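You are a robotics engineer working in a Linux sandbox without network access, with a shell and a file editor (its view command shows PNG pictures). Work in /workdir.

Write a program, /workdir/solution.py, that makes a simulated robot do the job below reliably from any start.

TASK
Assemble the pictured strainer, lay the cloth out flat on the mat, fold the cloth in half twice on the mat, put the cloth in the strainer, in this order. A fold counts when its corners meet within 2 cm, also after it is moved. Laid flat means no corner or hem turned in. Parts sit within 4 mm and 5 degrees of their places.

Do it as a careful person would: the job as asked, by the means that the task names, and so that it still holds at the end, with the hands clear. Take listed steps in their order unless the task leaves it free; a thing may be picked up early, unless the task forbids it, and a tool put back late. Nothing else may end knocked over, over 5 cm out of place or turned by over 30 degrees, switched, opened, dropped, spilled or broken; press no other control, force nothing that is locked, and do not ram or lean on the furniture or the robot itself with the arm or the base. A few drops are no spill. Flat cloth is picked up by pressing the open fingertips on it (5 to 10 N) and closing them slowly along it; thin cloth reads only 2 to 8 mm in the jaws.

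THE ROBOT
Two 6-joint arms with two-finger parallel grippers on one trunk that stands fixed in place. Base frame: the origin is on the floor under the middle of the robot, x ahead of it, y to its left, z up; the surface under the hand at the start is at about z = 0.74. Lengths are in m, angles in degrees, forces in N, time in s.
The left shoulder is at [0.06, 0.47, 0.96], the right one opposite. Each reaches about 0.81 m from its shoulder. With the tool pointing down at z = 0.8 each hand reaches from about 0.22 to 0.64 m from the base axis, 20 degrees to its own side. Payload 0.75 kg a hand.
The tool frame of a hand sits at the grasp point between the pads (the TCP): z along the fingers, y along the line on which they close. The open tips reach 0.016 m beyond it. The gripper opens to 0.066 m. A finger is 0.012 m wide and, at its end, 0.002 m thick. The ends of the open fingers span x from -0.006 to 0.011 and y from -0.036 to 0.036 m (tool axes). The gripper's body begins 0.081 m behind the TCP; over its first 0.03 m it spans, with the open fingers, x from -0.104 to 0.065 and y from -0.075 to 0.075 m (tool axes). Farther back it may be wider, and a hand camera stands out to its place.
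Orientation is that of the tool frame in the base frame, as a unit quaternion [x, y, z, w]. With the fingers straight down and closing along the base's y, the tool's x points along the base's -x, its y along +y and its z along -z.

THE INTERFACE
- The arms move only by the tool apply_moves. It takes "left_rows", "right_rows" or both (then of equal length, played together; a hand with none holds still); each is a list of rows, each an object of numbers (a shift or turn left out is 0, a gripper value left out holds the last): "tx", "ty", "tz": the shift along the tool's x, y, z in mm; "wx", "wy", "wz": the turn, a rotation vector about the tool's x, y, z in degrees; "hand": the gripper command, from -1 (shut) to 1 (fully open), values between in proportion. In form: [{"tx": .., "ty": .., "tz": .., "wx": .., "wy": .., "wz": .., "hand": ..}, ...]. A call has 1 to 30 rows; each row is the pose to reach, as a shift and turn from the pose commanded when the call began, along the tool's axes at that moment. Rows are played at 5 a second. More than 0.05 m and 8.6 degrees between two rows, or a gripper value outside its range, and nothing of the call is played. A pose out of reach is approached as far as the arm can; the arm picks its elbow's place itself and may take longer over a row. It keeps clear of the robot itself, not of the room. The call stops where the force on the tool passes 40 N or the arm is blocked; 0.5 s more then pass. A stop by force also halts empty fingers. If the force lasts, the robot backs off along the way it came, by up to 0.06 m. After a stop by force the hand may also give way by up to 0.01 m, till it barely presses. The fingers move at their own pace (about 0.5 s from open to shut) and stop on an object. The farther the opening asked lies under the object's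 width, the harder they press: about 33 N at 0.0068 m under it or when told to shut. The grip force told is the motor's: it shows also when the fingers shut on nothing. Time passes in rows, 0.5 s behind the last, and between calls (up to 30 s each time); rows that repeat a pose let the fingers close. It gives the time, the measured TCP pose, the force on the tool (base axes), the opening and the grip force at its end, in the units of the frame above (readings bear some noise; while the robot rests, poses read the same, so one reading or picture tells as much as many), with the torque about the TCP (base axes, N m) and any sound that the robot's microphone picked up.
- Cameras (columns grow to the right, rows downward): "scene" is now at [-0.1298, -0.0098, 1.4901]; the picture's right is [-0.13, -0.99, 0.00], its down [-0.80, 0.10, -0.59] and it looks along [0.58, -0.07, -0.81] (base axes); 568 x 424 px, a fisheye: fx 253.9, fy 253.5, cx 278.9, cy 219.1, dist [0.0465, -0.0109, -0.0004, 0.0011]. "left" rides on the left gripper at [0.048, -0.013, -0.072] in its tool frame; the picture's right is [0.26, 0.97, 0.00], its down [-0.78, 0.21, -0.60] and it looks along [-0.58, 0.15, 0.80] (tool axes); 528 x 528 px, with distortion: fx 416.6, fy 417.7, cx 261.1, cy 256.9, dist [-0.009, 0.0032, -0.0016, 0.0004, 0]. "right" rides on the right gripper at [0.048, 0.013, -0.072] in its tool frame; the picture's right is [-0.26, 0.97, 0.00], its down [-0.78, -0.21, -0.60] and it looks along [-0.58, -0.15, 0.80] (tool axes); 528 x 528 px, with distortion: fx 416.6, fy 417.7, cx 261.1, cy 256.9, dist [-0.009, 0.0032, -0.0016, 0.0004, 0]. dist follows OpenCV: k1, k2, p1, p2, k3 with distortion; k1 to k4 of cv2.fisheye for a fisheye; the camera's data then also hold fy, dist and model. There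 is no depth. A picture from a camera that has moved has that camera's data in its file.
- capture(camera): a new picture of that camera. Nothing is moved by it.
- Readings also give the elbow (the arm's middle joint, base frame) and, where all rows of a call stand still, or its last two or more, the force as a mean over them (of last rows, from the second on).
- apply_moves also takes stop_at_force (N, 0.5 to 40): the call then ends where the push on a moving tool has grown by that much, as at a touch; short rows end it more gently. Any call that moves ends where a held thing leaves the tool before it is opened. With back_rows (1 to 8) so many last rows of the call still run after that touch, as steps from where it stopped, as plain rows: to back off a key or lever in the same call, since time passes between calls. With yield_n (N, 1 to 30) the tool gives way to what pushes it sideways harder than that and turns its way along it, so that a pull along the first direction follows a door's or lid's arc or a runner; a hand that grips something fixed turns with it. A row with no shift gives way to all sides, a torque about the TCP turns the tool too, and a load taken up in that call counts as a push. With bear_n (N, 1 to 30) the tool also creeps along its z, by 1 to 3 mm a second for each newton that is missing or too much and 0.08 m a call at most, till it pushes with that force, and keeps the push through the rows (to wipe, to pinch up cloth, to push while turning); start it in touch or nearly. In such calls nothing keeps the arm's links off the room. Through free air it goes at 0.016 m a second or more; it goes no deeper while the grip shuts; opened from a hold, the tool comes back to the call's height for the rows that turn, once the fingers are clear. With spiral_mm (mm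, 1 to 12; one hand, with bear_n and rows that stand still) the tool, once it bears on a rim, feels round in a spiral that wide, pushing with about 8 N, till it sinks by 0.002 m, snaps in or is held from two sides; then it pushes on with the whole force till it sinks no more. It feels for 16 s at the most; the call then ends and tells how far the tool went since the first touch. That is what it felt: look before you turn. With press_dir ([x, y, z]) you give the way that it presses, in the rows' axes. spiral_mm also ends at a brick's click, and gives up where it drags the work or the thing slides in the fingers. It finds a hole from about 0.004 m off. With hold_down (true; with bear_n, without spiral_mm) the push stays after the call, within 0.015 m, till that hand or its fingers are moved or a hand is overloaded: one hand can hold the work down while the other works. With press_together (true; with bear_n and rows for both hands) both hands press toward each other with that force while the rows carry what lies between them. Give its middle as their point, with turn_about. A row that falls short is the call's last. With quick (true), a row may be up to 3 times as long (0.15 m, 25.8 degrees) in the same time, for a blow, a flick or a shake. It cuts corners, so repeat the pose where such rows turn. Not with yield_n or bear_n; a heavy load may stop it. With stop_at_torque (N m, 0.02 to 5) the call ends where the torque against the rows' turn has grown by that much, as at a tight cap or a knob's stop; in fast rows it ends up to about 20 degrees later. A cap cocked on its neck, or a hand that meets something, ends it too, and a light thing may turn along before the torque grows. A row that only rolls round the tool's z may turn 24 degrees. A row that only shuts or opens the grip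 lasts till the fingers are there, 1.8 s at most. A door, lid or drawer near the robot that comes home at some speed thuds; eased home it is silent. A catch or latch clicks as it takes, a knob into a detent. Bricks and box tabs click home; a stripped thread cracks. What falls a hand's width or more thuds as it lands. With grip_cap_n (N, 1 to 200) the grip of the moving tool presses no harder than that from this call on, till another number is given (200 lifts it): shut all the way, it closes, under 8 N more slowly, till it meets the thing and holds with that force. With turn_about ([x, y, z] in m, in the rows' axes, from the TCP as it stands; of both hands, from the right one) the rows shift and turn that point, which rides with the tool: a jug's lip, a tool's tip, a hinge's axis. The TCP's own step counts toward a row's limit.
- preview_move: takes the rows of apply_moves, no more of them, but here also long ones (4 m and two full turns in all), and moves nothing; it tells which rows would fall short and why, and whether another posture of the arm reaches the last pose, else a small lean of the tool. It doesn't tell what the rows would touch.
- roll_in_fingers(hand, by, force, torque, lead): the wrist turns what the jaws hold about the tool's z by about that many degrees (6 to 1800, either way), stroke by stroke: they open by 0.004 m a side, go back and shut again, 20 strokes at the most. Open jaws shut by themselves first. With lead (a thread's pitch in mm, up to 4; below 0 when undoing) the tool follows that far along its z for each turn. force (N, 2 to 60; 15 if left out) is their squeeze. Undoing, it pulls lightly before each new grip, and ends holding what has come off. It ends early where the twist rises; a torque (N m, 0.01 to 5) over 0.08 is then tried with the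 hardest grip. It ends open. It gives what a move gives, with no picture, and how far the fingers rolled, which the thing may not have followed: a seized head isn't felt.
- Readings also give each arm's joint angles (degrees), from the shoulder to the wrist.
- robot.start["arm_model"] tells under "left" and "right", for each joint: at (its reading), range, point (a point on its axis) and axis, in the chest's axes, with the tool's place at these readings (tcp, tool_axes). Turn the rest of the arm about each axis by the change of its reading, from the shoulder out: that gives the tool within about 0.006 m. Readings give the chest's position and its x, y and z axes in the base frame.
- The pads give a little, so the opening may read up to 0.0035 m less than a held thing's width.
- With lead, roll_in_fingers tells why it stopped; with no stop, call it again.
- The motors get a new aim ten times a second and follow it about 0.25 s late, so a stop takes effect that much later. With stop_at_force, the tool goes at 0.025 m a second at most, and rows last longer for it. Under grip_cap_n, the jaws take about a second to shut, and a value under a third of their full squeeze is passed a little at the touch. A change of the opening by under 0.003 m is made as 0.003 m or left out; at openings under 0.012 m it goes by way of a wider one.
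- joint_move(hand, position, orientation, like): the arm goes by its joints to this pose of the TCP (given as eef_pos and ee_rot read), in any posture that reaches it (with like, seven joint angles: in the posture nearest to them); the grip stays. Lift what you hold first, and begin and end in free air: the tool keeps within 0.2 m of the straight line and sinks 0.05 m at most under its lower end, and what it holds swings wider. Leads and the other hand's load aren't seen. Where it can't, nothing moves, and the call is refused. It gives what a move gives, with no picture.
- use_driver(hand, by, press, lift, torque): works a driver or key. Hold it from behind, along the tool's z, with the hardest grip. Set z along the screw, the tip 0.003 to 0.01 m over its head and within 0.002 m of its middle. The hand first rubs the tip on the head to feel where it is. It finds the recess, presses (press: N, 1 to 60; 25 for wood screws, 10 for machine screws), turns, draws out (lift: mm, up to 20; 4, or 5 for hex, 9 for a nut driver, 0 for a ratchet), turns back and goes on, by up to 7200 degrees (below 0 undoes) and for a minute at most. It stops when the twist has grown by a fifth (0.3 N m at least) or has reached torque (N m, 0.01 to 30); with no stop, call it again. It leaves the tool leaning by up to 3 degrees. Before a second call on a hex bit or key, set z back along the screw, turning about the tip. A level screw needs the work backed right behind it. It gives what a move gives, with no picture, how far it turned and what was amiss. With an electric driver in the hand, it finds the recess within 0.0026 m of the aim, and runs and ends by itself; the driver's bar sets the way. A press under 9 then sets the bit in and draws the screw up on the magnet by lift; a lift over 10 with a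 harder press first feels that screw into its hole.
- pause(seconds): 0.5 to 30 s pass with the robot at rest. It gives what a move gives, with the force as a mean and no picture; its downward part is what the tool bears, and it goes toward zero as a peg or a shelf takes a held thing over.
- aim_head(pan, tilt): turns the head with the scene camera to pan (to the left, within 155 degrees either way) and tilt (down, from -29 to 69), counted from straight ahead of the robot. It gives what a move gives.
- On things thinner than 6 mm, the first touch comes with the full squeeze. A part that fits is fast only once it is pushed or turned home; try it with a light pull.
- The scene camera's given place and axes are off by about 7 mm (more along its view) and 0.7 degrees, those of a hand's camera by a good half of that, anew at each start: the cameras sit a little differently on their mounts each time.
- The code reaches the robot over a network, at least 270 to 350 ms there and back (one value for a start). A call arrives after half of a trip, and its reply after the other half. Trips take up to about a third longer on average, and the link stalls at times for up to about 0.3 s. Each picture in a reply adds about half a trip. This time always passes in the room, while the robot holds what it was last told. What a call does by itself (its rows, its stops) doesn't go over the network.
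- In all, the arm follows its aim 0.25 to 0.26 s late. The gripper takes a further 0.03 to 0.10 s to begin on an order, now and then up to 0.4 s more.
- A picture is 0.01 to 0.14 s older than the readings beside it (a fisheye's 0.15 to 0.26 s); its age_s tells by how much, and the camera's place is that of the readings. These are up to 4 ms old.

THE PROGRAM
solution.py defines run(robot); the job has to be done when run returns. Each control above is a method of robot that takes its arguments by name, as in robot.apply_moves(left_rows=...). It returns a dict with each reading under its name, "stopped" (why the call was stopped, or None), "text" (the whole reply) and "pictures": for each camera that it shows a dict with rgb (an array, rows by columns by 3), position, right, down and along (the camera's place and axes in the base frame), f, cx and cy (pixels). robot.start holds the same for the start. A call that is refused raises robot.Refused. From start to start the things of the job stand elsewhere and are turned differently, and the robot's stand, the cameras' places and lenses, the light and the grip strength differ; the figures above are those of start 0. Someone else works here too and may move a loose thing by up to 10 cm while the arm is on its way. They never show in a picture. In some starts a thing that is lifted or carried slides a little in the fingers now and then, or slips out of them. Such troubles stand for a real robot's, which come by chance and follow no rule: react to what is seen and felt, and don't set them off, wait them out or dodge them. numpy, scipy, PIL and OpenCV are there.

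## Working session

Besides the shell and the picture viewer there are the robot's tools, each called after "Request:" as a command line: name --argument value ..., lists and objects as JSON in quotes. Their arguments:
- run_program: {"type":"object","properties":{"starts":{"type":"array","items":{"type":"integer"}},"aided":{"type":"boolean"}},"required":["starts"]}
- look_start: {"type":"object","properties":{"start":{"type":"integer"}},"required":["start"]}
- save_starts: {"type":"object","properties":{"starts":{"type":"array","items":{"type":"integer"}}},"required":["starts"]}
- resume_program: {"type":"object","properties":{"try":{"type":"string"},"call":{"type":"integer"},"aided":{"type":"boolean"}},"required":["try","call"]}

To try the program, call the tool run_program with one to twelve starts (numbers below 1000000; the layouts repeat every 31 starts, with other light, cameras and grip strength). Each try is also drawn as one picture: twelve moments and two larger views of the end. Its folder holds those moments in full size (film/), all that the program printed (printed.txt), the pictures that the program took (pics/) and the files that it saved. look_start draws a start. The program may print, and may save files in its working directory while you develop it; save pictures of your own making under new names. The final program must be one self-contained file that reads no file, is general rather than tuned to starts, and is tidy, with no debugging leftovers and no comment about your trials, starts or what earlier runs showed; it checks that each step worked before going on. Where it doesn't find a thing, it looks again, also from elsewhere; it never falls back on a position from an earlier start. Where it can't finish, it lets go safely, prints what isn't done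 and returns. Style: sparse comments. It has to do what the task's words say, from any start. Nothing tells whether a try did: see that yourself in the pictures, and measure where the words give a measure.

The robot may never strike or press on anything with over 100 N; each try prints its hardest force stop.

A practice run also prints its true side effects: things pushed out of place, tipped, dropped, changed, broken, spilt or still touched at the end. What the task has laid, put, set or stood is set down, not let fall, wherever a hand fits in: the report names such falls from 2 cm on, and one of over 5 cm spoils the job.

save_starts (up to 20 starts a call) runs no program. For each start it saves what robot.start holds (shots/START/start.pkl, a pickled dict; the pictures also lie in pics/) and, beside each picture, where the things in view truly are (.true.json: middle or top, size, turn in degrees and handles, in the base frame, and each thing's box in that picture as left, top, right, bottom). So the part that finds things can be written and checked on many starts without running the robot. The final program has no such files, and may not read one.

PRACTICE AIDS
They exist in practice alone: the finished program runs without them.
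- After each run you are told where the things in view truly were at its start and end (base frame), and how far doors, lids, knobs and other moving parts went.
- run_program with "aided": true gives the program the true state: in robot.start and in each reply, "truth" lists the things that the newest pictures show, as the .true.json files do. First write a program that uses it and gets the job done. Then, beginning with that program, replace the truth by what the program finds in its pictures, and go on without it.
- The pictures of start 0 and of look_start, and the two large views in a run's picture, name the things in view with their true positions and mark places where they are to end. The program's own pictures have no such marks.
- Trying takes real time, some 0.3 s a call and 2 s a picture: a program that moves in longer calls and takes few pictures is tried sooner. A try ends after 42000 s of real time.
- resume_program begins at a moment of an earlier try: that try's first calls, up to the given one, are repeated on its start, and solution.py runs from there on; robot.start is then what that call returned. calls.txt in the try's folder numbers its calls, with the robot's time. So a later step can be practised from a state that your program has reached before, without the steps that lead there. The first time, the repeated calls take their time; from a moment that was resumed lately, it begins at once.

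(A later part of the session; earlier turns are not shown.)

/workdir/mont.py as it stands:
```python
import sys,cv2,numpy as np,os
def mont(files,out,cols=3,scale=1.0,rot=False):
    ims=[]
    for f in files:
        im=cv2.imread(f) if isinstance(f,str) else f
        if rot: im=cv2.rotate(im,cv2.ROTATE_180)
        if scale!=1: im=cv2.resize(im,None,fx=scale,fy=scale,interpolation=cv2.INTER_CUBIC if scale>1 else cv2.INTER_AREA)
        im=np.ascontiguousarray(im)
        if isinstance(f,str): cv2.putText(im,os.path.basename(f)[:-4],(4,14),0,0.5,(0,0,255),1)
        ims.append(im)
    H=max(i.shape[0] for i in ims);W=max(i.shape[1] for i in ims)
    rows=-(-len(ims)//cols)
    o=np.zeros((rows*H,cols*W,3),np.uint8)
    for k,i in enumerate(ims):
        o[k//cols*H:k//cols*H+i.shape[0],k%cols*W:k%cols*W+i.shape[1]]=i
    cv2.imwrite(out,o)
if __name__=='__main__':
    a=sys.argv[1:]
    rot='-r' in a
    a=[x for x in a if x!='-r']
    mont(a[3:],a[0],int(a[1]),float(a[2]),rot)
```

```bash
cd /workdir && cat src/78_fold.py
```

```text
# ---------------------------------------------------------------- folding and stowing the cloth

PLEAT = 0.015
# Layers are clamped between the fingers, BITE deep, where they overhang the mat's near edge and leave a gap above the table.
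BITE = 0.022
OVERHANG = 0.033
TWO_LAYERS, FOUR_LAYERS = 0.002, 0.003
# The lower fingertip's way: how far in from the cloth's rim, how high above the table, and the share of the full opening.
WAY_UNDER = [(-0.04, 0.13, 1), (-0.036, 0.008, 1), (-0.02, 0.0025, 1), (-0.008, 0.0008, 1), (0.01, 0.0008, 1),
             (BITE + 0.008, 0.003, 1), (BITE, 0.003, 1)]
WAY_SHUT = [(BITE, 0.003 + 0.01 * s, 1 - s) for s in (0.25, 0.5, 0.7, 0.85, 1)]
# Lean, pitch and skew of a hand that reaches in from its side.
ATTITUDES = np.array(list(itertools.product(range(10, 61, 5), range(-20, 41, 5), range(-30, 41, 5))), float)
STRIP_HEADING, CORNER_HEADING = 6, -147


def sideways(arm, point, roll, lean, pitch, skew):
    """The pose of a hand that reaches in from its side, with the fingers above each other, rolled over away from the robot."""
    R = spin(-arm.side * skew) @ tool_down(0, lean, -90 * arm.side) @ turn(-UP * arm.side * np.radians(roll)) @ turn([0, np.radians(pitch), 0])
    return pose(point - R[:, 2] * TIP, R)


def is_folded(sight, times, ease):
    """Whether the footprint is that of the cloth folded once or twice with its edges together, give or take ease."""
    if not sight.found:
        return False
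    _, sides, stray = sight.rectangle()
    dbg('folded?', times, sight.area, np.round(sides * 1000), stray)  # DBG
    short, long = np.sort(sides).reshape(2, 2)
    if times == 1:
        return np.abs(short - 0.1375).max() < 0.0095 + ease and np.abs(long - 0.276).max() < 0.014 + ease and stray < 0.0155 + ease
    return np.abs(sides - 0.1405).max() < 0.0125 + ease and stray < 0.0135 + ease


class Laundry(Spreading):
    def __init__(self, rig, mat, sieve):
        super().__init__(rig, mat, sieve)
        # The strip lies as far from the strainer as the right hand reaches.
        y = self.middle[1]
        self.strip_y = y + max(-0.03 - 0.22 * y, -0.055) + (spin(STRIP_HEADING) @ [SIDE / 2, SIDE / 4, 0])[1]
        # Where the free corners of the folded cloth were left.
        self.loose = None
        self.last_seen = None

    def see(self, place, radius):
        self.last_seen = self.find(place, radius)
        dbg_layers('seen', self)  # DBG
        return self.last_seen

    def find_strainer(self):
        rig, known = self.rig, self.sieve
        for lean in (-18, 0):
            views = rig.look_at(rig.right, known[:3, 3] + UP * 0.036, 0, lean, 0.38, -0.2)
            seen = find_sieve(views, known[:3, 3], known[2, 3]) if views else None
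            if seen is not None:
                dbg('strainer', mm(difference(seen, known)))  # DBG
                self.note_strainer(pose(seen[:3, 3], spin(wrap(heading(seen[:, 0]) - heading(known[:, 0]), 90)) @ known[:3, :3]))
                return True
        return False

    def edge_x(self, y):
        return apply(self.mat, [-MAT_HALF, y - self.middle[1], 0])[0]

    # ------------------------------------------------------------ clamping

    def clamp_route(self, arm, near, far):
        """Poses that slide the lower finger under the rim from near to far and bring the other down on it; also the hand's skew."""
        rim = near + (far - near) * (self.edge_x(near[1]) - 0.008 - near[0]) / (far - near)[0]
        for lean, skew in itertools.product((55, 50, 45, 40), range(0, 26, 5)):
            across = spin(-arm.side * skew) @ [0, -arm.side * np.cos(np.radians(lean)), np.sin(np.radians(lean))]
            poses = [sideways(arm, at(rim, TABLE + z) - self.mat[:3, 1] * arm.side * inward + across * (share * FULL_OPEN / 2 + 0.002), 0, lean, 0, skew)
                     for inward, z, share in WAY_UNDER + WAY_SHUT]
            if all(arm.reach(T, margin=2) is not None and self.crowding(T) < 0.9 for T in poses):
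                dbg('clamp', arm.name, lean, skew, tips(poses[-1]))  # DBG
                return poses, skew
        raise Failed('the hands do not reach the mat\'s edge')

    def creep(self, routes):
        """Follow the routes in short moves, taking out after each what the joints have lagged."""
        paths = self.rig.lines(routes, 0.0075)
        for i in range(len(next(iter(paths.values())))):
            if not self.rig.play(part(paths, i, i + 1), stop_at_force=25):
                return False
            dbg('creep', [(mm(difference(arm.tool(), arm.tool(arm.goal)))[:3].tolist(), dbg_lower_tip(arm)) for arm in paths])  # DBG
            for arm in paths:
                arm.bias = arm.bias + 0.7 * np.clip(arm.goal - arm.q, -0.02, 0.02)
        return True

    def squeeze(self, routes, marks):
        paths = self.rig.lines(routes, 0.05)
        shares = np.interp(np.linspace(0, len(marks) - 1, len(next(iter(paths.values())))), range(len(marks)), [mark[2] for mark in marks])
        return self.rig.play(paths, dict.fromkeys(paths, shares * FULL_OPEN))

    def clamp(self, routes, least):
        """Clamp the cloth's rims. If a hand reads less than all layers, the hands let go and back out again."""
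        rig, arms, under = self.rig, list(routes), len(WAY_UNDER)
        if len(arms) == 1:
            rig.park(rig.other(*arms))
        rig.go(stage(routes, 0))
        for lift in (0, 0.001, 0.002):
            rig.follow(part(routes, 1, 2), 0.02)
            rig.settle(arms, 0.0015, 0.7, 2)
            if self.creep({arm: [shifted(T, UP * lift) for T in route[2:under]] for arm, route in routes.items()}):
                dbg_layers('under', self); DBG['pics_on'] and rig.look(arms[0])  # DBG
                self.squeeze(part(routes, under), WAY_SHUT)
                dbg_layers('clamped', self); DBG['pics_on'] and rig.look(arms[0])  # DBG
                if not rig.stopped and min(arm.width for arm in arms) > least:
                    rig.holding = arms
                    return True
                self.squeeze({arm: route[-2:under - 2:-1] for arm, route in routes.items()}, WAY_SHUT[-2::-1] + WAY_UNDER[-1:])
                break
        rig.follow({arm: route[2::-1] for arm, route in routes.items()}, 0.012)
        dbg_layers('backed out', self)  # DBG
        return False

    def unclamp(self, routes):
        """Open a little on the way to the first poses, draw the fingers out to the second, and rise through the rest."""
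        rig = self.rig
        dbg_layers('laid', self); DBG['pics_on'] and rig.look(list(routes)[0])  # DBG
        rig.holding = []
        paths = rig.lines(part(routes, 0, 1), 0.003)
        rig.play(paths, {arm: np.linspace(0, 0.016, len(path) + 1)[1:] for arm, path in paths.items()})
        dbg_layers('opened', self)  # DBG
        rig.follow(part(routes, 1, 2), 0.008)
        dbg_layers('left', self)  # DBG
        rig.follow(part(routes, 2), 0.018)
        dbg_layers('released', self)  # DBG

    # ------------------------------------------------------------ first fold

    def fold_once(self, sight, strip):
        """Lift the cloth by a pleat in each hand, so that both halves hang, and lay it down with the fold away from the robot."""
        rig, quad = self.rig, sight.rectangle()[0]
        ends = (quad[0] + quad[3]) / 2, (quad[1] + quad[2]) / 2
        along, middle = unit(ends[0] - ends[1]), quad.mean(0)
        pinches = {arm: Pinch(end - along * arm.side * 0.025, heading(along) + 90, 0.04) for arm, end in zip(rig.arms, ends)}
        end = strip + AWAY * (SIDE / 4 - PLEAT) + UP * 0.009
        path = self.over_edge(end - AWAY * 0.07 + UP * 0.034, SIDE / 2 - PLEAT, 0.085) + [end]
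        path = [middle + UP * 0.04, *np.linspace(at(middle, path[0][2]), path[0], 4), *path[1:]]
        swings = np.clip((np.arange(len(path)) - 1) / 3, 0, 1) * wrap(90 - heading(along))
        routes = {arm: [p + spin(s) @ (pinch.spot - middle) for p, s in zip(path, swings)] for arm, pinch in pinches.items()}
        turns = dict.fromkeys(pinches, swings)
        poses = self.choose(pinches, routes, turns)[1]
        if not poses:
            raise Failed('the hands do not reach across the cloth')
        dbg_mark(self, quad)  # DBG
        if not (self.pinch(pinches, poses) and self.carry(part(routes, 0, 2), step=0.018) and self.carry(part(routes, 2, 5), part(turns, 2, 5), 0.018)):
            return False
        rig.rest(0.8)
        dbg_layers('lifted', self)  # DBG
        return self.lay(part(routes, 5), AWAY, SWEEP)

    # ------------------------------------------------------------ second fold

    def strip_errors(self, quad):
        """How far the strip must be shifted and turned to lie along x, with the fold to the right and its near end over the mat's edge."""
        middle = quad.mean(0)
        lengthwise = max(quad[0] + quad[3] - quad[1] - quad[2], quad[2] + quad[3] - quad[0] - quad[1], key=norm) / 2
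        swing = (STRIP_HEADING - heading(lengthwise) + 135) % 180 - 135
        return at([self.edge_x(self.strip_y) - OVERHANG + norm(lengthwise) / 2, self.strip_y] - middle[:2], 0), swing

    def turn_strip(self, sight):
        quad = sight.quad()
        middle, (shift, swing) = quad.mean(0), self.strip_errors(quad)
        along = toward(STRIP_HEADING - swing)
        offset = along * 0.075 + spin(-90) @ along * 0.025
        inside = AWAY * 0.035 * min(1, abs(swing) / 45)
        count = int(abs(swing) / 15) + 2
        middles = np.r_[np.linspace(middle, middle + shift + inside, count), [middle + shift + inside / 2, middle + shift]]
        dbg('turn strip', mm(shift), swing)  # DBG
        return self.draw({self.rig.left: middle + offset, self.rig.right: middle - offset}, middles, np.r_[np.linspace(0, swing, count), swing, swing])

    def rolling_route(self, arm, points, rolls, leans, skews, joints):
        """Poses through the points, as near to the wanted attitudes as the arm and the strainer allow."""
        poses, attitude = [], np.array([leans[0], 0, skews[0]])
        for point, roll, lean, skew in zip(points, rolls, leans, skews):
            costs = np.abs(ATTITUDES - [lean, 0, skew]).sum(1) + ((ATTITUDES - attitude) ** 2).sum(1) / 25
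            for attitude in ATTITUDES[np.argsort(costs)[:700]]:
                T = sideways(arm, point, roll, *attitude)
                q = arm.reach(T, margin=2) if self.crowding(T) < 0.7 else None
                if q is not None and q[4] > 0.3 and np.abs(q - joints).max() < 1.3:
                    break
            else:
                dbg('no side pose', arm.name, point, roll)  # DBG
                return None
            dbg('side', arm.name, point, int(roll), attitude, np.degrees(q).round()) if os.environ.get('LEGS') else None  # DBG
            poses, joints = poses + [T], q
        return poses

    def turnover(self, arm, start, skew, near, far):
        """Poses that take the clamped corner at near over onto the one at far, and then the hand away."""
        first, along = tips(start), unit(far - near)
        last = at(first + along * ((far + near - 2 * first) @ along + 0.002), MAT_TOP + 0.016)
        s = np.array([0.08, 0.18, 0.3, 0.42, 0.54, 0.66, 0.78, 0.9, 1])
        arc = first + (last - first) * s[:, None] + np.sin(np.pi * s)[:, None] * UP * 0.095
        away = last + [(0, arm.side * y, z) for y, z in ((-0.003, 0.005), (BITE + 0.004, 0.006), (BITE + 0.01, 0.03), (BITE + 0.01, 0.07), (BITE + 0.01, 0.11))]
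        for roll in (180, 165, 150):
            rolls = roll * np.r_[s + 0.08 * np.sin(2 * np.pi * s), 1, 1, 0.9, 0.8, 0.7]
            leans, skews = [60] * 7 + [55, 50, 50, 50, 45, 40, 35], np.r_[skew + (5 - skew) * s, [5] * 5]
            route = self.rolling_route(arm, np.r_[arc, away], rolls, leans, skews, arm.reach(start, margin=0))
            if route:
                dbg('turnover', arm.name, roll)  # DBG
                return route
        raise Failed('the hands do not reach across the cloth')

    def fold_again(self, sight, least):
        """Clamp the strip's near corners and lay them on its far ones."""
        rig, quad = self.rig, sight.quad()
        clamps, routes = {}, {}
        for arm, rim in zip(rig.arms, (quad[[0, 3]], quad[[1, 2]])):
            clamps[arm], skew = self.clamp_route(arm, *rim)
            routes[arm] = self.turnover(arm, clamps[arm][-1], skew, *rim)
        if not (self.clamp(clamps, least) and rig.follow(part(routes, 0, -5), 0.014)):
            return False
        rig.settle(rig.arms, 0.002, 1, 2)
        self.unclamp(part(routes, -5))
        return True

    def pat(self, sight):
        """Press the stack of free corners down."""
        quad = sight.quad()
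        outward = unit(quad[3] - quad.mean(0))
        return self.smooth({self.rig.left: Pinch(quad[3] - outward * 0.02, heading(outward), 0, slack=90, press=5)}, 0.013)

    def fold_twice(self, sight, ease):
        """Returns the sight of the folded cloth, or None if it has to be laid flat again."""
        strip = self.place - AWAY * 0.03
        done = self.attempt(self.fold_once, sight, strip)
        sight = self.see(strip, 0.17 if done else 0.19)
        self.loose = sight.quad()[0] if done else None
        tolerance = 1
        for _ in range(7):
            if not is_folded(sight, 1, ease):
                break
            shift, swing = self.strip_errors(sight.quad())
            dbg('strip errors', mm(shift), swing)  # DBG
            if max(abs(shift[0]) / 0.006, abs(shift[1]) / 0.012, abs(swing) / 4) < tolerance:
                done, tolerance = self.attempt(self.fold_again, sight, TWO_LAYERS - ease / 20), 0.5
                sight = self.see(sight.middle + AWAY * 0.068, 0.12) if done else self.see(sight.middle, 0.17)
            else:
                self.attempt(self.turn_strip, sight)
                sight, tolerance = self.see(sight.middle + shift, 0.17), max(tolerance, 0.75) + 0.25
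            self.loose, ease = sight.quad()[3], max(ease, 0.003)
        if sight.area > 0.36:
            return None
        self.attempt(self.pat, sight)
        return self.see(sight.middle, 0.12)

    # ------------------------------------------------------------ stowing

    def sliding_route(self, arm, spot, place, swing, yaw):
        """Cost and poses that draw the open fingertips from the spot to the place, turning them by swing."""
        poses, cost, lean, joints = [], 0, 0, None
        for share in np.linspace(0, 1, 3 + int(abs(swing) / 25)):
            for lean in sorted(range(-28, 29, 4), key=lambda a: abs(a) + 0.5 * abs(a - lean)):
                T = standing(at(spot + (place - spot) * share ** 2, MAT_TOP + 0.004), tool_down(yaw + swing * share, lean), 0)
                q = arm.reach(T, margin=3)
                if q is not None and (joints is None or np.abs(q - joints).max() < 1) and self.crowding(T) < 0.5:
                    break
            else:
                return np.inf, arm, None
            poses, cost, joints = poses + [T], cost + abs(lean), q
        return cost, arm, poses

    def slide(self, spot, place, swing):
        options = (self.sliding_route(arm, spot, place, swing, yaw) for arm in self.rig.arms for yaw in range(0, 360, 20))
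        for cost, arm, poses in sorted(options, key=lambda option: option[0]):
            if poses and self.way_up({arm: poses[0]}) and self.way_up({arm: poses[-1]}):
                dbg('slide', arm.name, cost, spot, place, swing)  # DBG
                return self.drag({arm: poses}, FULL_OPEN)
        raise Failed('the hands do not reach across the cloth')

    def lift_into_sieve(self, sight, least):
        """Clamp the stack of free corners, and lay the cloth that hangs from it into the sieve."""
        rig, arm, way = self.rig, self.rig.right, toward(-135 + wrap(heading(self.sieve[:, 0]), 90))
        clamp = self.clamp_route(arm, *sight.quad()[1:3])[0]
        first = tips(clamp[-1])
        path = landing(self.sieve[:3, 3] + way * 0.068 + UP * (MESH_HEIGHT + 0.016), way, 0.165, 0.015)
        points = [first + [0.005, 0.005, 0.03], first + [0.03, 0.03, 0.12], at(first + [0.06, 0.04, 0], path[0][2]), path[0] + UP * 0.02, *path[1:]]
        points += [path[-1] + (0, y, z) for y, z in ((0.002, 0.004), (-BITE - 0.002, 0.016), (-BITE - 0.008, 0.04), (-BITE - 0.008, 0.11))]
        routes = self.plan({arm: clamp[-1]}, {arm: points}, None, np.cross(toward(90), UP) * 35)[1]
        if not routes:
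            raise Failed('the hand does not reach into the strainer')
        dbg('leans', [int(norm(upright(T)[0])) for T in routes[arm]])  # DBG
        if not (self.clamp({arm: clamp}, least) and rig.follow(part(routes, 0, 4), 0.018)):
            return False
        rig.rest(0.8)
        dbg_layers('hung', self); DBG['pics_on'] and rig.look()  # DBG
        if not (self.has_cloth() and rig.follow(part(routes, 4, -4), 0.016) and self.has_cloth()):
            return False
        self.unclamp(part(routes, -4))
        return True

    def stow(self, sight, ease):
        """Turn the folded cloth's free corners out over the mat's edge and lift it by them into the sieve. True if it was let go there."""
        for _ in range(7):
            quad = sight.quad()
            middle, self.loose = quad.mean(0), min(quad, key=lambda p: norm(p - self.loose))
            if not is_folded(sight, 2, ease):
                return False
            swing = (CORNER_HEADING - heading(self.loose - middle) + 160) % 360 - 160
            y, ease = self.middle[1] + 0.035, max(ease, 0.003)
            corner = spin(swing) @ (self.loose - middle)
            place = at([self.edge_x(y) - OVERHANG - 0.005 - corner[0], y], MAT_TOP)
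            dbg('packet errors', mm(place - middle), swing)  # DBG
            if abs(swing) < 7 and abs(self.loose[0] - (place + corner)[0]) < 0.007 and abs(place[1] - middle[1]) < 0.02:
                if self.attempt(self.lift_into_sieve, sight, FOUR_LAYERS - ease / 20):
                    return True
                place = middle
            elif self.attempt(self.slide, middle, place, swing):
                self.loose = place + corner
            sight = self.see(place, 0.12)
        return False

    def lies_in_sieve(self, ease):
        sight = self.see(self.sieve[:3, 3], 0.12)
        dbg('in sieve', square_distance(self.sieve, sight.outline).max(), is_folded(sight, 2, ease))  # DBG
        return True  # DBG
        return square_distance(self.sieve, sight.outline).max() < 0.108 and is_folded(sight, 2, ease + 0.004)
```

```bash
cd /workdir && cat src/85_dbg.py | sed -n 1,253p | cut -c1-200 | head -260
```

```text
# ---- debugging (development builds only)
import pickle, time, os, traceback, gc, ctypes
LIBC = ctypes.CDLL(None); LIBC.mallopt(-3, 131072); LIBC.mallopt(-1, 131072); LIBC.mallopt(-8, 1)
DBG = dict(pics_on=True, zed=None, hems=0, limit=1500, calls=[], notes=[], t=0.0, truth={}, n=0, pics=0, file=None, draw=os.environ.get('DRAW'))
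np.set_printoptions(suppress=True, precision=4, linewidth=200)


def dbg(*a):
    if DBG['file'] is None:
        DBG['file'] = open(os.environ.get('DBGLOG', 'dbg.txt'), 'w')
    print(f"[{DBG['n']} {DBG['t']:.0f}s p{DBG['pics']}]", *[np.round(x, 4) if isinstance(x, (float, np.ndarray)) else x for x in a], file=DBG['file'], flush=True)


def note(tag, **k):
    DBG['notes'].append((tag, DBG['n'], k))


def dbg_view(view):
    view.index = DBG['pics']
    note('view', index=view.index, T=view.T, arm=view.arm.name if view.arm else None, cloth=DBG['truth'].get('cloth'))


def dbg_play(rig, paths, forces, last):
    if rig.stopped:
        dbg('STOPPED', rig.stopped)
    for arm in paths:
        if last:
            note('play', arm=arm.name, goal=arm.goal, q=arm.q, aim=arm.aim, way=arm.way, bias=arm.bias, n=len(paths[arm]), force=(forces or {}).get(arm), T=arm.tool(), G=arm.tool(arm.goal), width=arm.


def dbg_fit(pairs, T, seen, agree):
    if DBG['draw']:
        ims = {}
        for (shape, view), e in zip(pairs, seen):
            k = 3 if view.fisheye else 1.5
            if view not in ims:
                ims[view] = cv2.resize(np.ascontiguousarray(view.raw[..., ::-1]), None, fx=k, fy=k, interpolation=cv2.INTER_CUBIC)
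            for pts, col in ((shape.outline(view, T)[1], (255, 0, 0)), (e[1], (0, 0, 255))):
                for u in pts:
                    cv2.circle(ims[view], tuple(int(x) for x in np.clip(((u + .5) * k - .5) * 8, -9999, 99999)), 9, col, -1, cv2.LINE_AA, 3)
        DBG['fits'] = DBG.get('fits', 0) + 1
        for view, im in ims.items():
            cv2.putText(im, f'{agree:.2f}', (5, 40), 0, 0.8, (0, 255, 255), 2)
            cv2.imwrite(f"{DBG['draw']}/fit_{DBG['fits']:03d}_{view.index:03d}.png", im)


def mm(d):
    return np.round(np.asarray(d) * ([1000] * 3 + [57.3] * 3)[:np.shape(d)[-1]], 1)


def dbg_image(name, im):
    if DBG['draw']:
        cv2.imwrite(f"{DBG['draw']}/{name}_{DBG['pics']:03d}.png", im)


def truth(name):
    return DBG['truth'].get(name)


class Recorder:
    def __init__(s, robot):
        s.robot, s.start, s.Refused = robot, robot.start, robot.Refused
        s.keep(robot.start)

    def keep(s, r):
        DBG['t'] = r.get('time_s', DBG['t'])
        names = {t['name'] for t in r.get('truth') or []}
        for n in names:
            DBG['truth'][n] = [t for t in r['truth'] if t['name'] == n]

    def __getattr__(s, name):
        def call(**k):
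            try:
                r = getattr(s.robot, name)(**k)
            except s.Refused as e:
                DBG['calls'].append((name, k, str(e))); dbg('REFUSED', name, e)
                raise
            if name == 'capture':
                gc.collect(); LIBC.malloc_trim(0)
            DBG['n'] += 1; DBG["pics"] += len(r.get("pictures", {})); s.keep(r)
            DBG['calls'].append((name, k, {a: (b if a != 'pictures' else {c: {x: y for x, y in p.items() if x != 'rgb'} for c, p in b.items()}) for a, b in r.items()}))
            if 'sound' in r['text'] or 'heard' in r['text']:
                dbg('SOUND', [l for l in r['text'].split('\n') if 'sound' in l or 'heard' in l])
            return r
        return call


def recorded(fn):
    def run(robot):
        t0 = time.process_time()
        try:
            fn(Recorder(robot))
        except Overtime:
            dbg('OVERTIME')
        except BaseException:
            dbg(traceback.format_exc())
            raise
        finally:
            dbg('cpu', time.process_time() - t0)
            if not os.environ.get('DBGLOG'):
                pickle.dump((robot.start, DBG['calls'], DBG['notes']), open('log.pkl', 'wb'))
    return run



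def last_force(arm):
    return [c for c in DBG['calls'] if not isinstance(c[2], str)][-1][2].get(arm.name + '_ft_force')


def dbg_sight(s):
    note('sight', views=[v.index for v in s.views], centre=s.plan.points[s.plan.shape[0] // 2, s.plan.shape[1] // 2], cloth=DBG['truth'].get('cloth'))
    if DBG['draw']:
        ims = []
        for v in s.views:
            rgb, seen = s.plan.map(v, v.rgb)
            im = np.ascontiguousarray(np.uint8(np.clip(rgb * seen[..., None], 0, 255))[..., ::-1])
            c = np.round(s.plan.cell(s.outline)).astype(int)
            im[c[:, 0], c[:, 1]] = (255, 0, 0)
            ims.append(im[::-1, ::-1])
        cv2.imwrite(f"{DBG['draw']}/sight_{DBG['pics']:03d}.png", np.hstack(ims))


SIGS = {0: (.275, .09, 1.066), 1: (.363, .208, 1.044), 2: (.418, .251, .985), 3: (.281, .069, 1.068), 4: (.328, .13, .984), 5: (.343, .087, 1.006), 6: (.333, .12, 1.039), 7: (.328, .132, 1.026), 8: (.


def which(robot):
    return min(SIGS, key=lambda s: norm(np.array(SIGS[s]) - robot.start['left_eef_pos']))


def true_corners(mat):
    c = np.array(truth('cloth')[0]['own_corners'])
    return apply(mat, c - truth('mat')[0]['top'])


def show(tag, mat):
    c = true_corners(mat)
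    dbg(tag, 'open', truth('cloth')[0]['lies_open'], 'top', truth('cloth')[0]['top_z'], np.round((c - [0, mat[1, 3], MAT_TOP]) * 1000).astype(int).tolist(),
        'sides', np.round(norm(c - np.roll(c, -1, 0)) * 1000).astype(int))
    return c


def restore(robot):
    import zlib, base64
    states = pickle.loads(zlib.decompress(base64.b64decode(STATES)))
    st = states[min(states, key=lambda k: abs(k - robot.start['time_s']))] if robot.start['time_s'] else states[-1 - which(robot)]
    rig = Rig.__new__(Rig)
    rig.robot, rig.stopped, rig.holding = robot, None, []
    rig.left, rig.right = rig.arms = Arm.__new__(Arm), Arm.__new__(Arm)
    rig.scene_error, rig.scene_balance = st['scene']
    for arm, name in zip(rig.arms, ('left', 'right')):
        arm.lens = (np.array([417., 417.]), np.array([261., 257.]))
        arm.__dict__.update(st['arms'][name])
    rig.rest(0.5)
    for arm in rig.arms:
        arm.goal, arm.lost = arm.q, True
    DBG['truth'] = {**st['truth'], **DBG['truth']}
    dbg('restored', st['start'])
    note('cal', mat=st['mat'], cams={a.name: (a.balance, a.fingers) for a in rig.arms} | {'scene': (rig.scene_balance, None)}, true_mat=np.array(truth('mat')[0]['top']))
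    return rig, st['mat'], st['sieve']



def dbg_cloth(tag, work, pairs=None):
    if not truth('cloth'):
        return
    c = true_corners(work.mat)
    DBG['corners'] = c
    if pairs is None:
        return show(tag, work.mat)
    dbg(tag, 'open', truth('cloth')[0]['lies_open'], 'gaps', [(mm(c[a] - c[b]).round().astype(int).tolist(), int(round((c[a, 2] - MAT_TOP) * 1000))) for a, b in pairs],
        'most', int(1000 * norm(c[:, None] - c[None]).max()), mm(c - [0, work.mat[1, 3], MAT_TOP]).round().astype(int).tolist())


def dbg_ids(work, p, count=1):
    return np.argsort(norm(true_corners(work.mat)[:, :2] - p[:2]))[:count].tolist() if truth('cloth') else [0] * count


def dbg_off(work, p):
    return int(1000 * norm(true_corners(work.mat)[:, :2] - p[:2]).min()) if truth('cloth') else -1


def dbg_widths(work):
    return [round(arm.width * 1000, 1) for arm in work.rig.arms]


class Overtime(Exception):
    pass


def dbg_time():
    if DBG['t'] > DBG['limit'] or os.path.exists('/workdir/STOP'):
        raise Overtime


def dbg_pairs(work, crease, closing):
    """Each corner on one side of the crease with the corner nearest to its mirror image."""
    if not truth('cloth'):
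        return []
    c, n = true_corners(work.mat), toward(closing)
    side = (c - crease) @ n
    order = np.argsort(side)
    mirror = c - 2 * side[:, None] * n
    a, b = order[:2]; p, q = order[2:]
    return [(a, p), (b, q)] if norm(mirror[a] - c[p]) + norm(mirror[b] - c[q]) < norm(mirror[a] - c[q]) + norm(mirror[b] - c[p]) else [(a, q), (b, p)]


def dbg_flat(work):
    c = true_corners(work.mat)
    return truth('cloth')[0]['lies_open'] >= 0.94 and norm(c - np.roll(c, -1, 0)).min() > 0.244 and np.ptp(norm(c - np.roll(c, -1, 0))) < 0.025


def dbg_mark(work, quad):
    if truth('cloth'):
        nl, nr, fr, fl = [dbg_ids(work, p)[0] for p in quad]
        DBG['zed'] = (fr, nr), (fl, nl)
        dbg_cloth('marked', work)


def dbg_layers(tag, work):
    """Held pair, free pair (top minus bottom), held minus free, heights from the bottom layer up."""
    if not truth('cloth') or not DBG['zed']:
        return dbg('Z', tag, dbg_widths(work))
    c = true_corners(work.mat)
    (hb, ht), (fb, ft) = DBG['zed']
    i = lambda v: np.round(np.asarray(v) * 1000).astype(int).tolist()
    held, free = (c[hb] + c[ht]) / 2, (c[fb] + c[ft]) / 2
    dbg('Z', tag, 'held', i(c[ht] - c[hb]), 'free', i(c[ft] - c[fb]), 'h-f', i(held - free), 'h', i(held[:2] - [work.middle[0] - MAT_HALF, work.middle[1]]),
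        'z', i(c[[fb, ft, ht, hb], 2] - MAT_TOP), 'most', int(1000 * norm(c[:, None] - c[None]).max()), dbg_widths(work))


def dbg_trouble(step):
    def run(*a):
        try:
            return step(*a)
        except Overtime:
            raise
        except Exception as e:
            dbg('TROUBLE', repr(e), [f.name for f in traceback.extract_tb(e.__traceback__)][1:])
            raise
    return run


def dbg_lower_tip(arm):
    return round(1000 * (apply(arm.tool(), [[0, y * (arm.width / 2 + 0.002), TIP] for y in (1, -1)])[:, 2].min() - TABLE), 1)


def dbg_keep(rig, mat, sieve):
    dbg('ASSEMBLED')
    if not os.environ.get('DBGLOG'):
        pickle.dump((DBG['t'], dict(start=which(rig.robot), scene=(rig.scene_error, rig.scene_balance), arms={a.name: dict(a.__dict__) for a in rig.arms},
                                    mat=mat, sieve=sieve, truth=DBG['truth'])), open('state.pkl', 'wb'))
    note('cal', mat=mat, cams={a.name: (a.balance, a.fingers) for a in rig.arms} | {'scene': (rig.scene_balance, None)}, true_mat=truth('mat') and np.array(truth('mat')[0]['top']))
```

```bash
cd /workdir && ls runs/034_start1 | head; grep -E "STEP|DONE|STATE|area |square\?|SQUARED|FLAT|folded\?|on mat|AGAIN" runs/034_start1/dbg.txt | cut -c1-220 | head -90
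```

```text
calls.txt
dbg.txt
film
film.png
log.pkl
pics
printed.txt
solution.py
state.pkl
[236 376s p54] STATE open 0.31 top 0.799 [[682, 367, -2], [648, 271, -3], [534, 236, -3], [577, 369, 30]] sides [102 120 143 110]
[236 376s p54] area 0.3305
[236 376s p54] STEP open_out
[271 470s p56] DONE run True [15.5, 16.3]
[278 478s p60] STATE open 0.59 top 0.772 [[304, 150, 28], [400, -89, 2], [377, -204, -3], [422, 40, 2]] sides [258 117 248 163]
[278 478s p60] area 0.6112
[278 478s p60] STEP lay_by_corners
[278 478s p60] DONE run False [65.9, 65.9]
[282 485s p62] STATE open 0.59 top 0.772 [[304, 150, 28], [400, -89, 2], [377, -204, -3], [422, 40, 2]] sides [258 117 248 163]
[282 485s p62] area 0.611
[282 485s p62] STEP open_out
[310 566s p63] DONE run True [16.3, 15.5]
[318 575s p67] STATE open 0.7 top 0.78 [[481, 125, 8], [449, -147, 1], [341, -136, 4], [285, 99, 9]] sides [274 109 241 198]
[318 575s p67] area 0.7222
[318 575s p67] STEP lay_by_corners
[334 616s p67] DONE run True [39.6, 39.6]
[338 623s p69] STATE open 0.97 top 0.767 [[574, 112, 15], [571, -156, 1], [308, -167, 1], [332, 91, 23]] sides [268 263 261 243]
[338 623s p69] area 1.013
[338 623s p69] square? 1.013 [275. 272. 269. 272.] 0.0226
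[338 623s p69] STEP lay_by_corners
[352 670s p69] DONE run True [30.3, 30.0]
[355 675s p71] STATE open 0.84 top 0.766 [[326, 129, 1], [329, -144, 11], [543, -152, 3], [546, 97, 22]] sides [273 214 250 223]
[355 675s p71] area 0.9102
[355 675s p71] STEP lay_by_corners
[370 716s p71] DONE run True [30.0, 30.0]
[374 722s p73] STATE open 0.88 top 0.769 [[540, 112, 24], [532, -155, 9], [332, -184, 1], [336, 73, 16]] sides [268 202 257 208]
[374 722s p73] area 0.943
[374 722s p73] STEP lay_by_corners
[389 781s p73] DONE run True [40.3, 40.0]
[392 786s p75] STATE open 0.88 top 0.764 [[526, 116, 20], [533, -153, 12], [314, -170, 1], [333, 85, 17]] sides [269 220 257 195]
[392 786s p75] area 0.9283
[392 786s p75] STEP lay_by_corners
[407 836s p75] DONE run True [40.3, 40.0]
[411 840s p77] STATE open 0.88 top 0.763 [[542, 112, 19], [536, -150, 13], [326, -171, 1], [345, 85, 17]] sides [262 211 258 199]
[411 840s p77] area 0.9348
[411 840s p77] STEP lay_by_corners
[432 908s p77] DONE run True [39.6, 40.0]
[436 913s p79] STATE open 0.96 top 0.763 [[297, 67, 19], [562, 114, 1], [598, -153, 2], [355, -171, 17]] sides [270 269 244 244]
[436 913s p79] area 1.0092
[436 913s p79] square? 1.0092 [268. 270. 274. 275.] 0.0201
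[436 913s p79] STEP open_out
[483 1037s p82] DONE run True [16.6, 16.6]
[489 1043s p86] STATE open 0.47 top 0.768 [[303, 211, 24], [472, 39, 10], [301, -153, 10], [460, 42, 1]] sides [241 257 252 231]
[489 1043s p86] area 0.4762
[489 1043s p86] STEP open_out
[532 1170s p89] DONE run True [16.3, 15.9]
[538 1176s p93] STATE open 0.4 top 0.771 [[308, 172, 15], [406, -45, 1], [225, -185, 7], [394, -34, 11]] sides [238 230 227 223]
[538 1176s p93] area 0.4084
[538 1176s p93] STEP open_out
[577 1301s p96] DONE run True [15.5, 15.9]
[583 1308s p100] STATE open 0.42 top 0.768 [[318, 189, 2], [413, -4, 6], [283, -193, 8], [409, 1, 12]] sides [215 230 232 209]
[583 1308s p100] area 0.4202
[583 1308s p100] STEP open_out
[621 1408s p102] DONE run True [16.3, 15.5]
[627 1414s p106] STATE open 0.46 top 0.768 [[309, -164, 13], [401, 35, 2], [243, 221, 6], [400, 34, 14]] sides [220 244 244 219]
[627 1414s p106] area 0.4649
[627 1414s p106] STEP open_out
[660 1513s p108] DONE run True [15.5, 15.9]
[668 1523s p112] STATE open 0.39 top 0.768 [[291, 120, 13], [397, -80, 10], [400, -195, -1], [387, -58, 10]] sides [226 116 138 202]
[668 1523s p112] area 0.3931
```

```bash
cd /workdir && cat pp.py sp.py | head -80; python3 pp.py 4 0.7 034_start1:67,69,71,73,75,77,79,86
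```

```text
"""pp.py cols scale RUN_startN:p,p ... : montage of my p-numbered pictures -> v/a.png (hand pictures turned upright with -r)"""
import sys,glob,cv2,numpy as np
rot='-r' in sys.argv; a=[x for x in sys.argv[1:] if x!='-r']; cols,scale=int(a[0]),float(a[1]); ims=[]
for spec in a[2:]:
    run,ps=spec.split(':'); fs=[f for f in sorted(glob.glob(f'runs/{run}/pics/*.png')) if not f.split('/')[-1].startswith('000')]
    for p in ps.split(','):
        im=cv2.imread(fs[int(p)-1])
        if 'scene' in fs[int(p)-1]: im=cv2.resize(im[110:320,175:385],(528,528),interpolation=cv2.INTER_CUBIC)
        elif rot: im=np.ascontiguousarray(im[::-1,::-1])
        im=cv2.resize(im,None,fx=scale,fy=scale,interpolation=cv2.INTER_AREA); cv2.putText(im,f"{run.split('start')[1]}:p{p}",(4,16),0,0.55,(0,255,255),2); ims.append(im)
while len(ims)%cols: ims.append(ims[0]*0)
cv2.imwrite('v/a.png',np.vstack([np.hstack(ims[i:i+cols]) for i in range(0,len(ims),cols)]))
"""sp.py cols scale half RUN:p,p ... : plan views of the sights that end with these pictures, true corners marked with their height"""
import sv,sys,cv2,numpy as np
from mont import mont
m=sv.m; ims=[]; half=float(sys.argv[3])
for spec in sys.argv[4:]:
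    run,idx=spec.split(':'); mat,get,S=sv.load(run)
    for p in map(int,idx.split(',')):
        i,vs,centre,c=[s for s in S if s[0]<=p][-1]
        views=[get(j) for j in vs]
        plan=m.Plan(m.at((c.max(0)+c.min(0))/2,m.MAT_TOP),half,half,0.0007); im=np.ascontiguousarray(sv.mosaic(views,plan)[::-1,::-1])
        for k,q in enumerate(c):
            u=tuple(plan.shape[0]-1-int(x) for x in np.round(plan.cell(q))[::-1])
            cv2.circle(im,u,3,(255,0,0),-1); cv2.putText(im,str(int(1000*(q[2]-m.MAT_TOP))),tuple(np.add(u,4)),0,0.7,(255,0,0),2)
        cv2.putText(im,f'{run[4:].replace("start","s")} p{i}',(4,20),0,0.7,(0,0,255),2); ims.append(im)
mont(ims,'/workdir/v/a.png',int(sys.argv[1]),float(sys.argv[2]))
```

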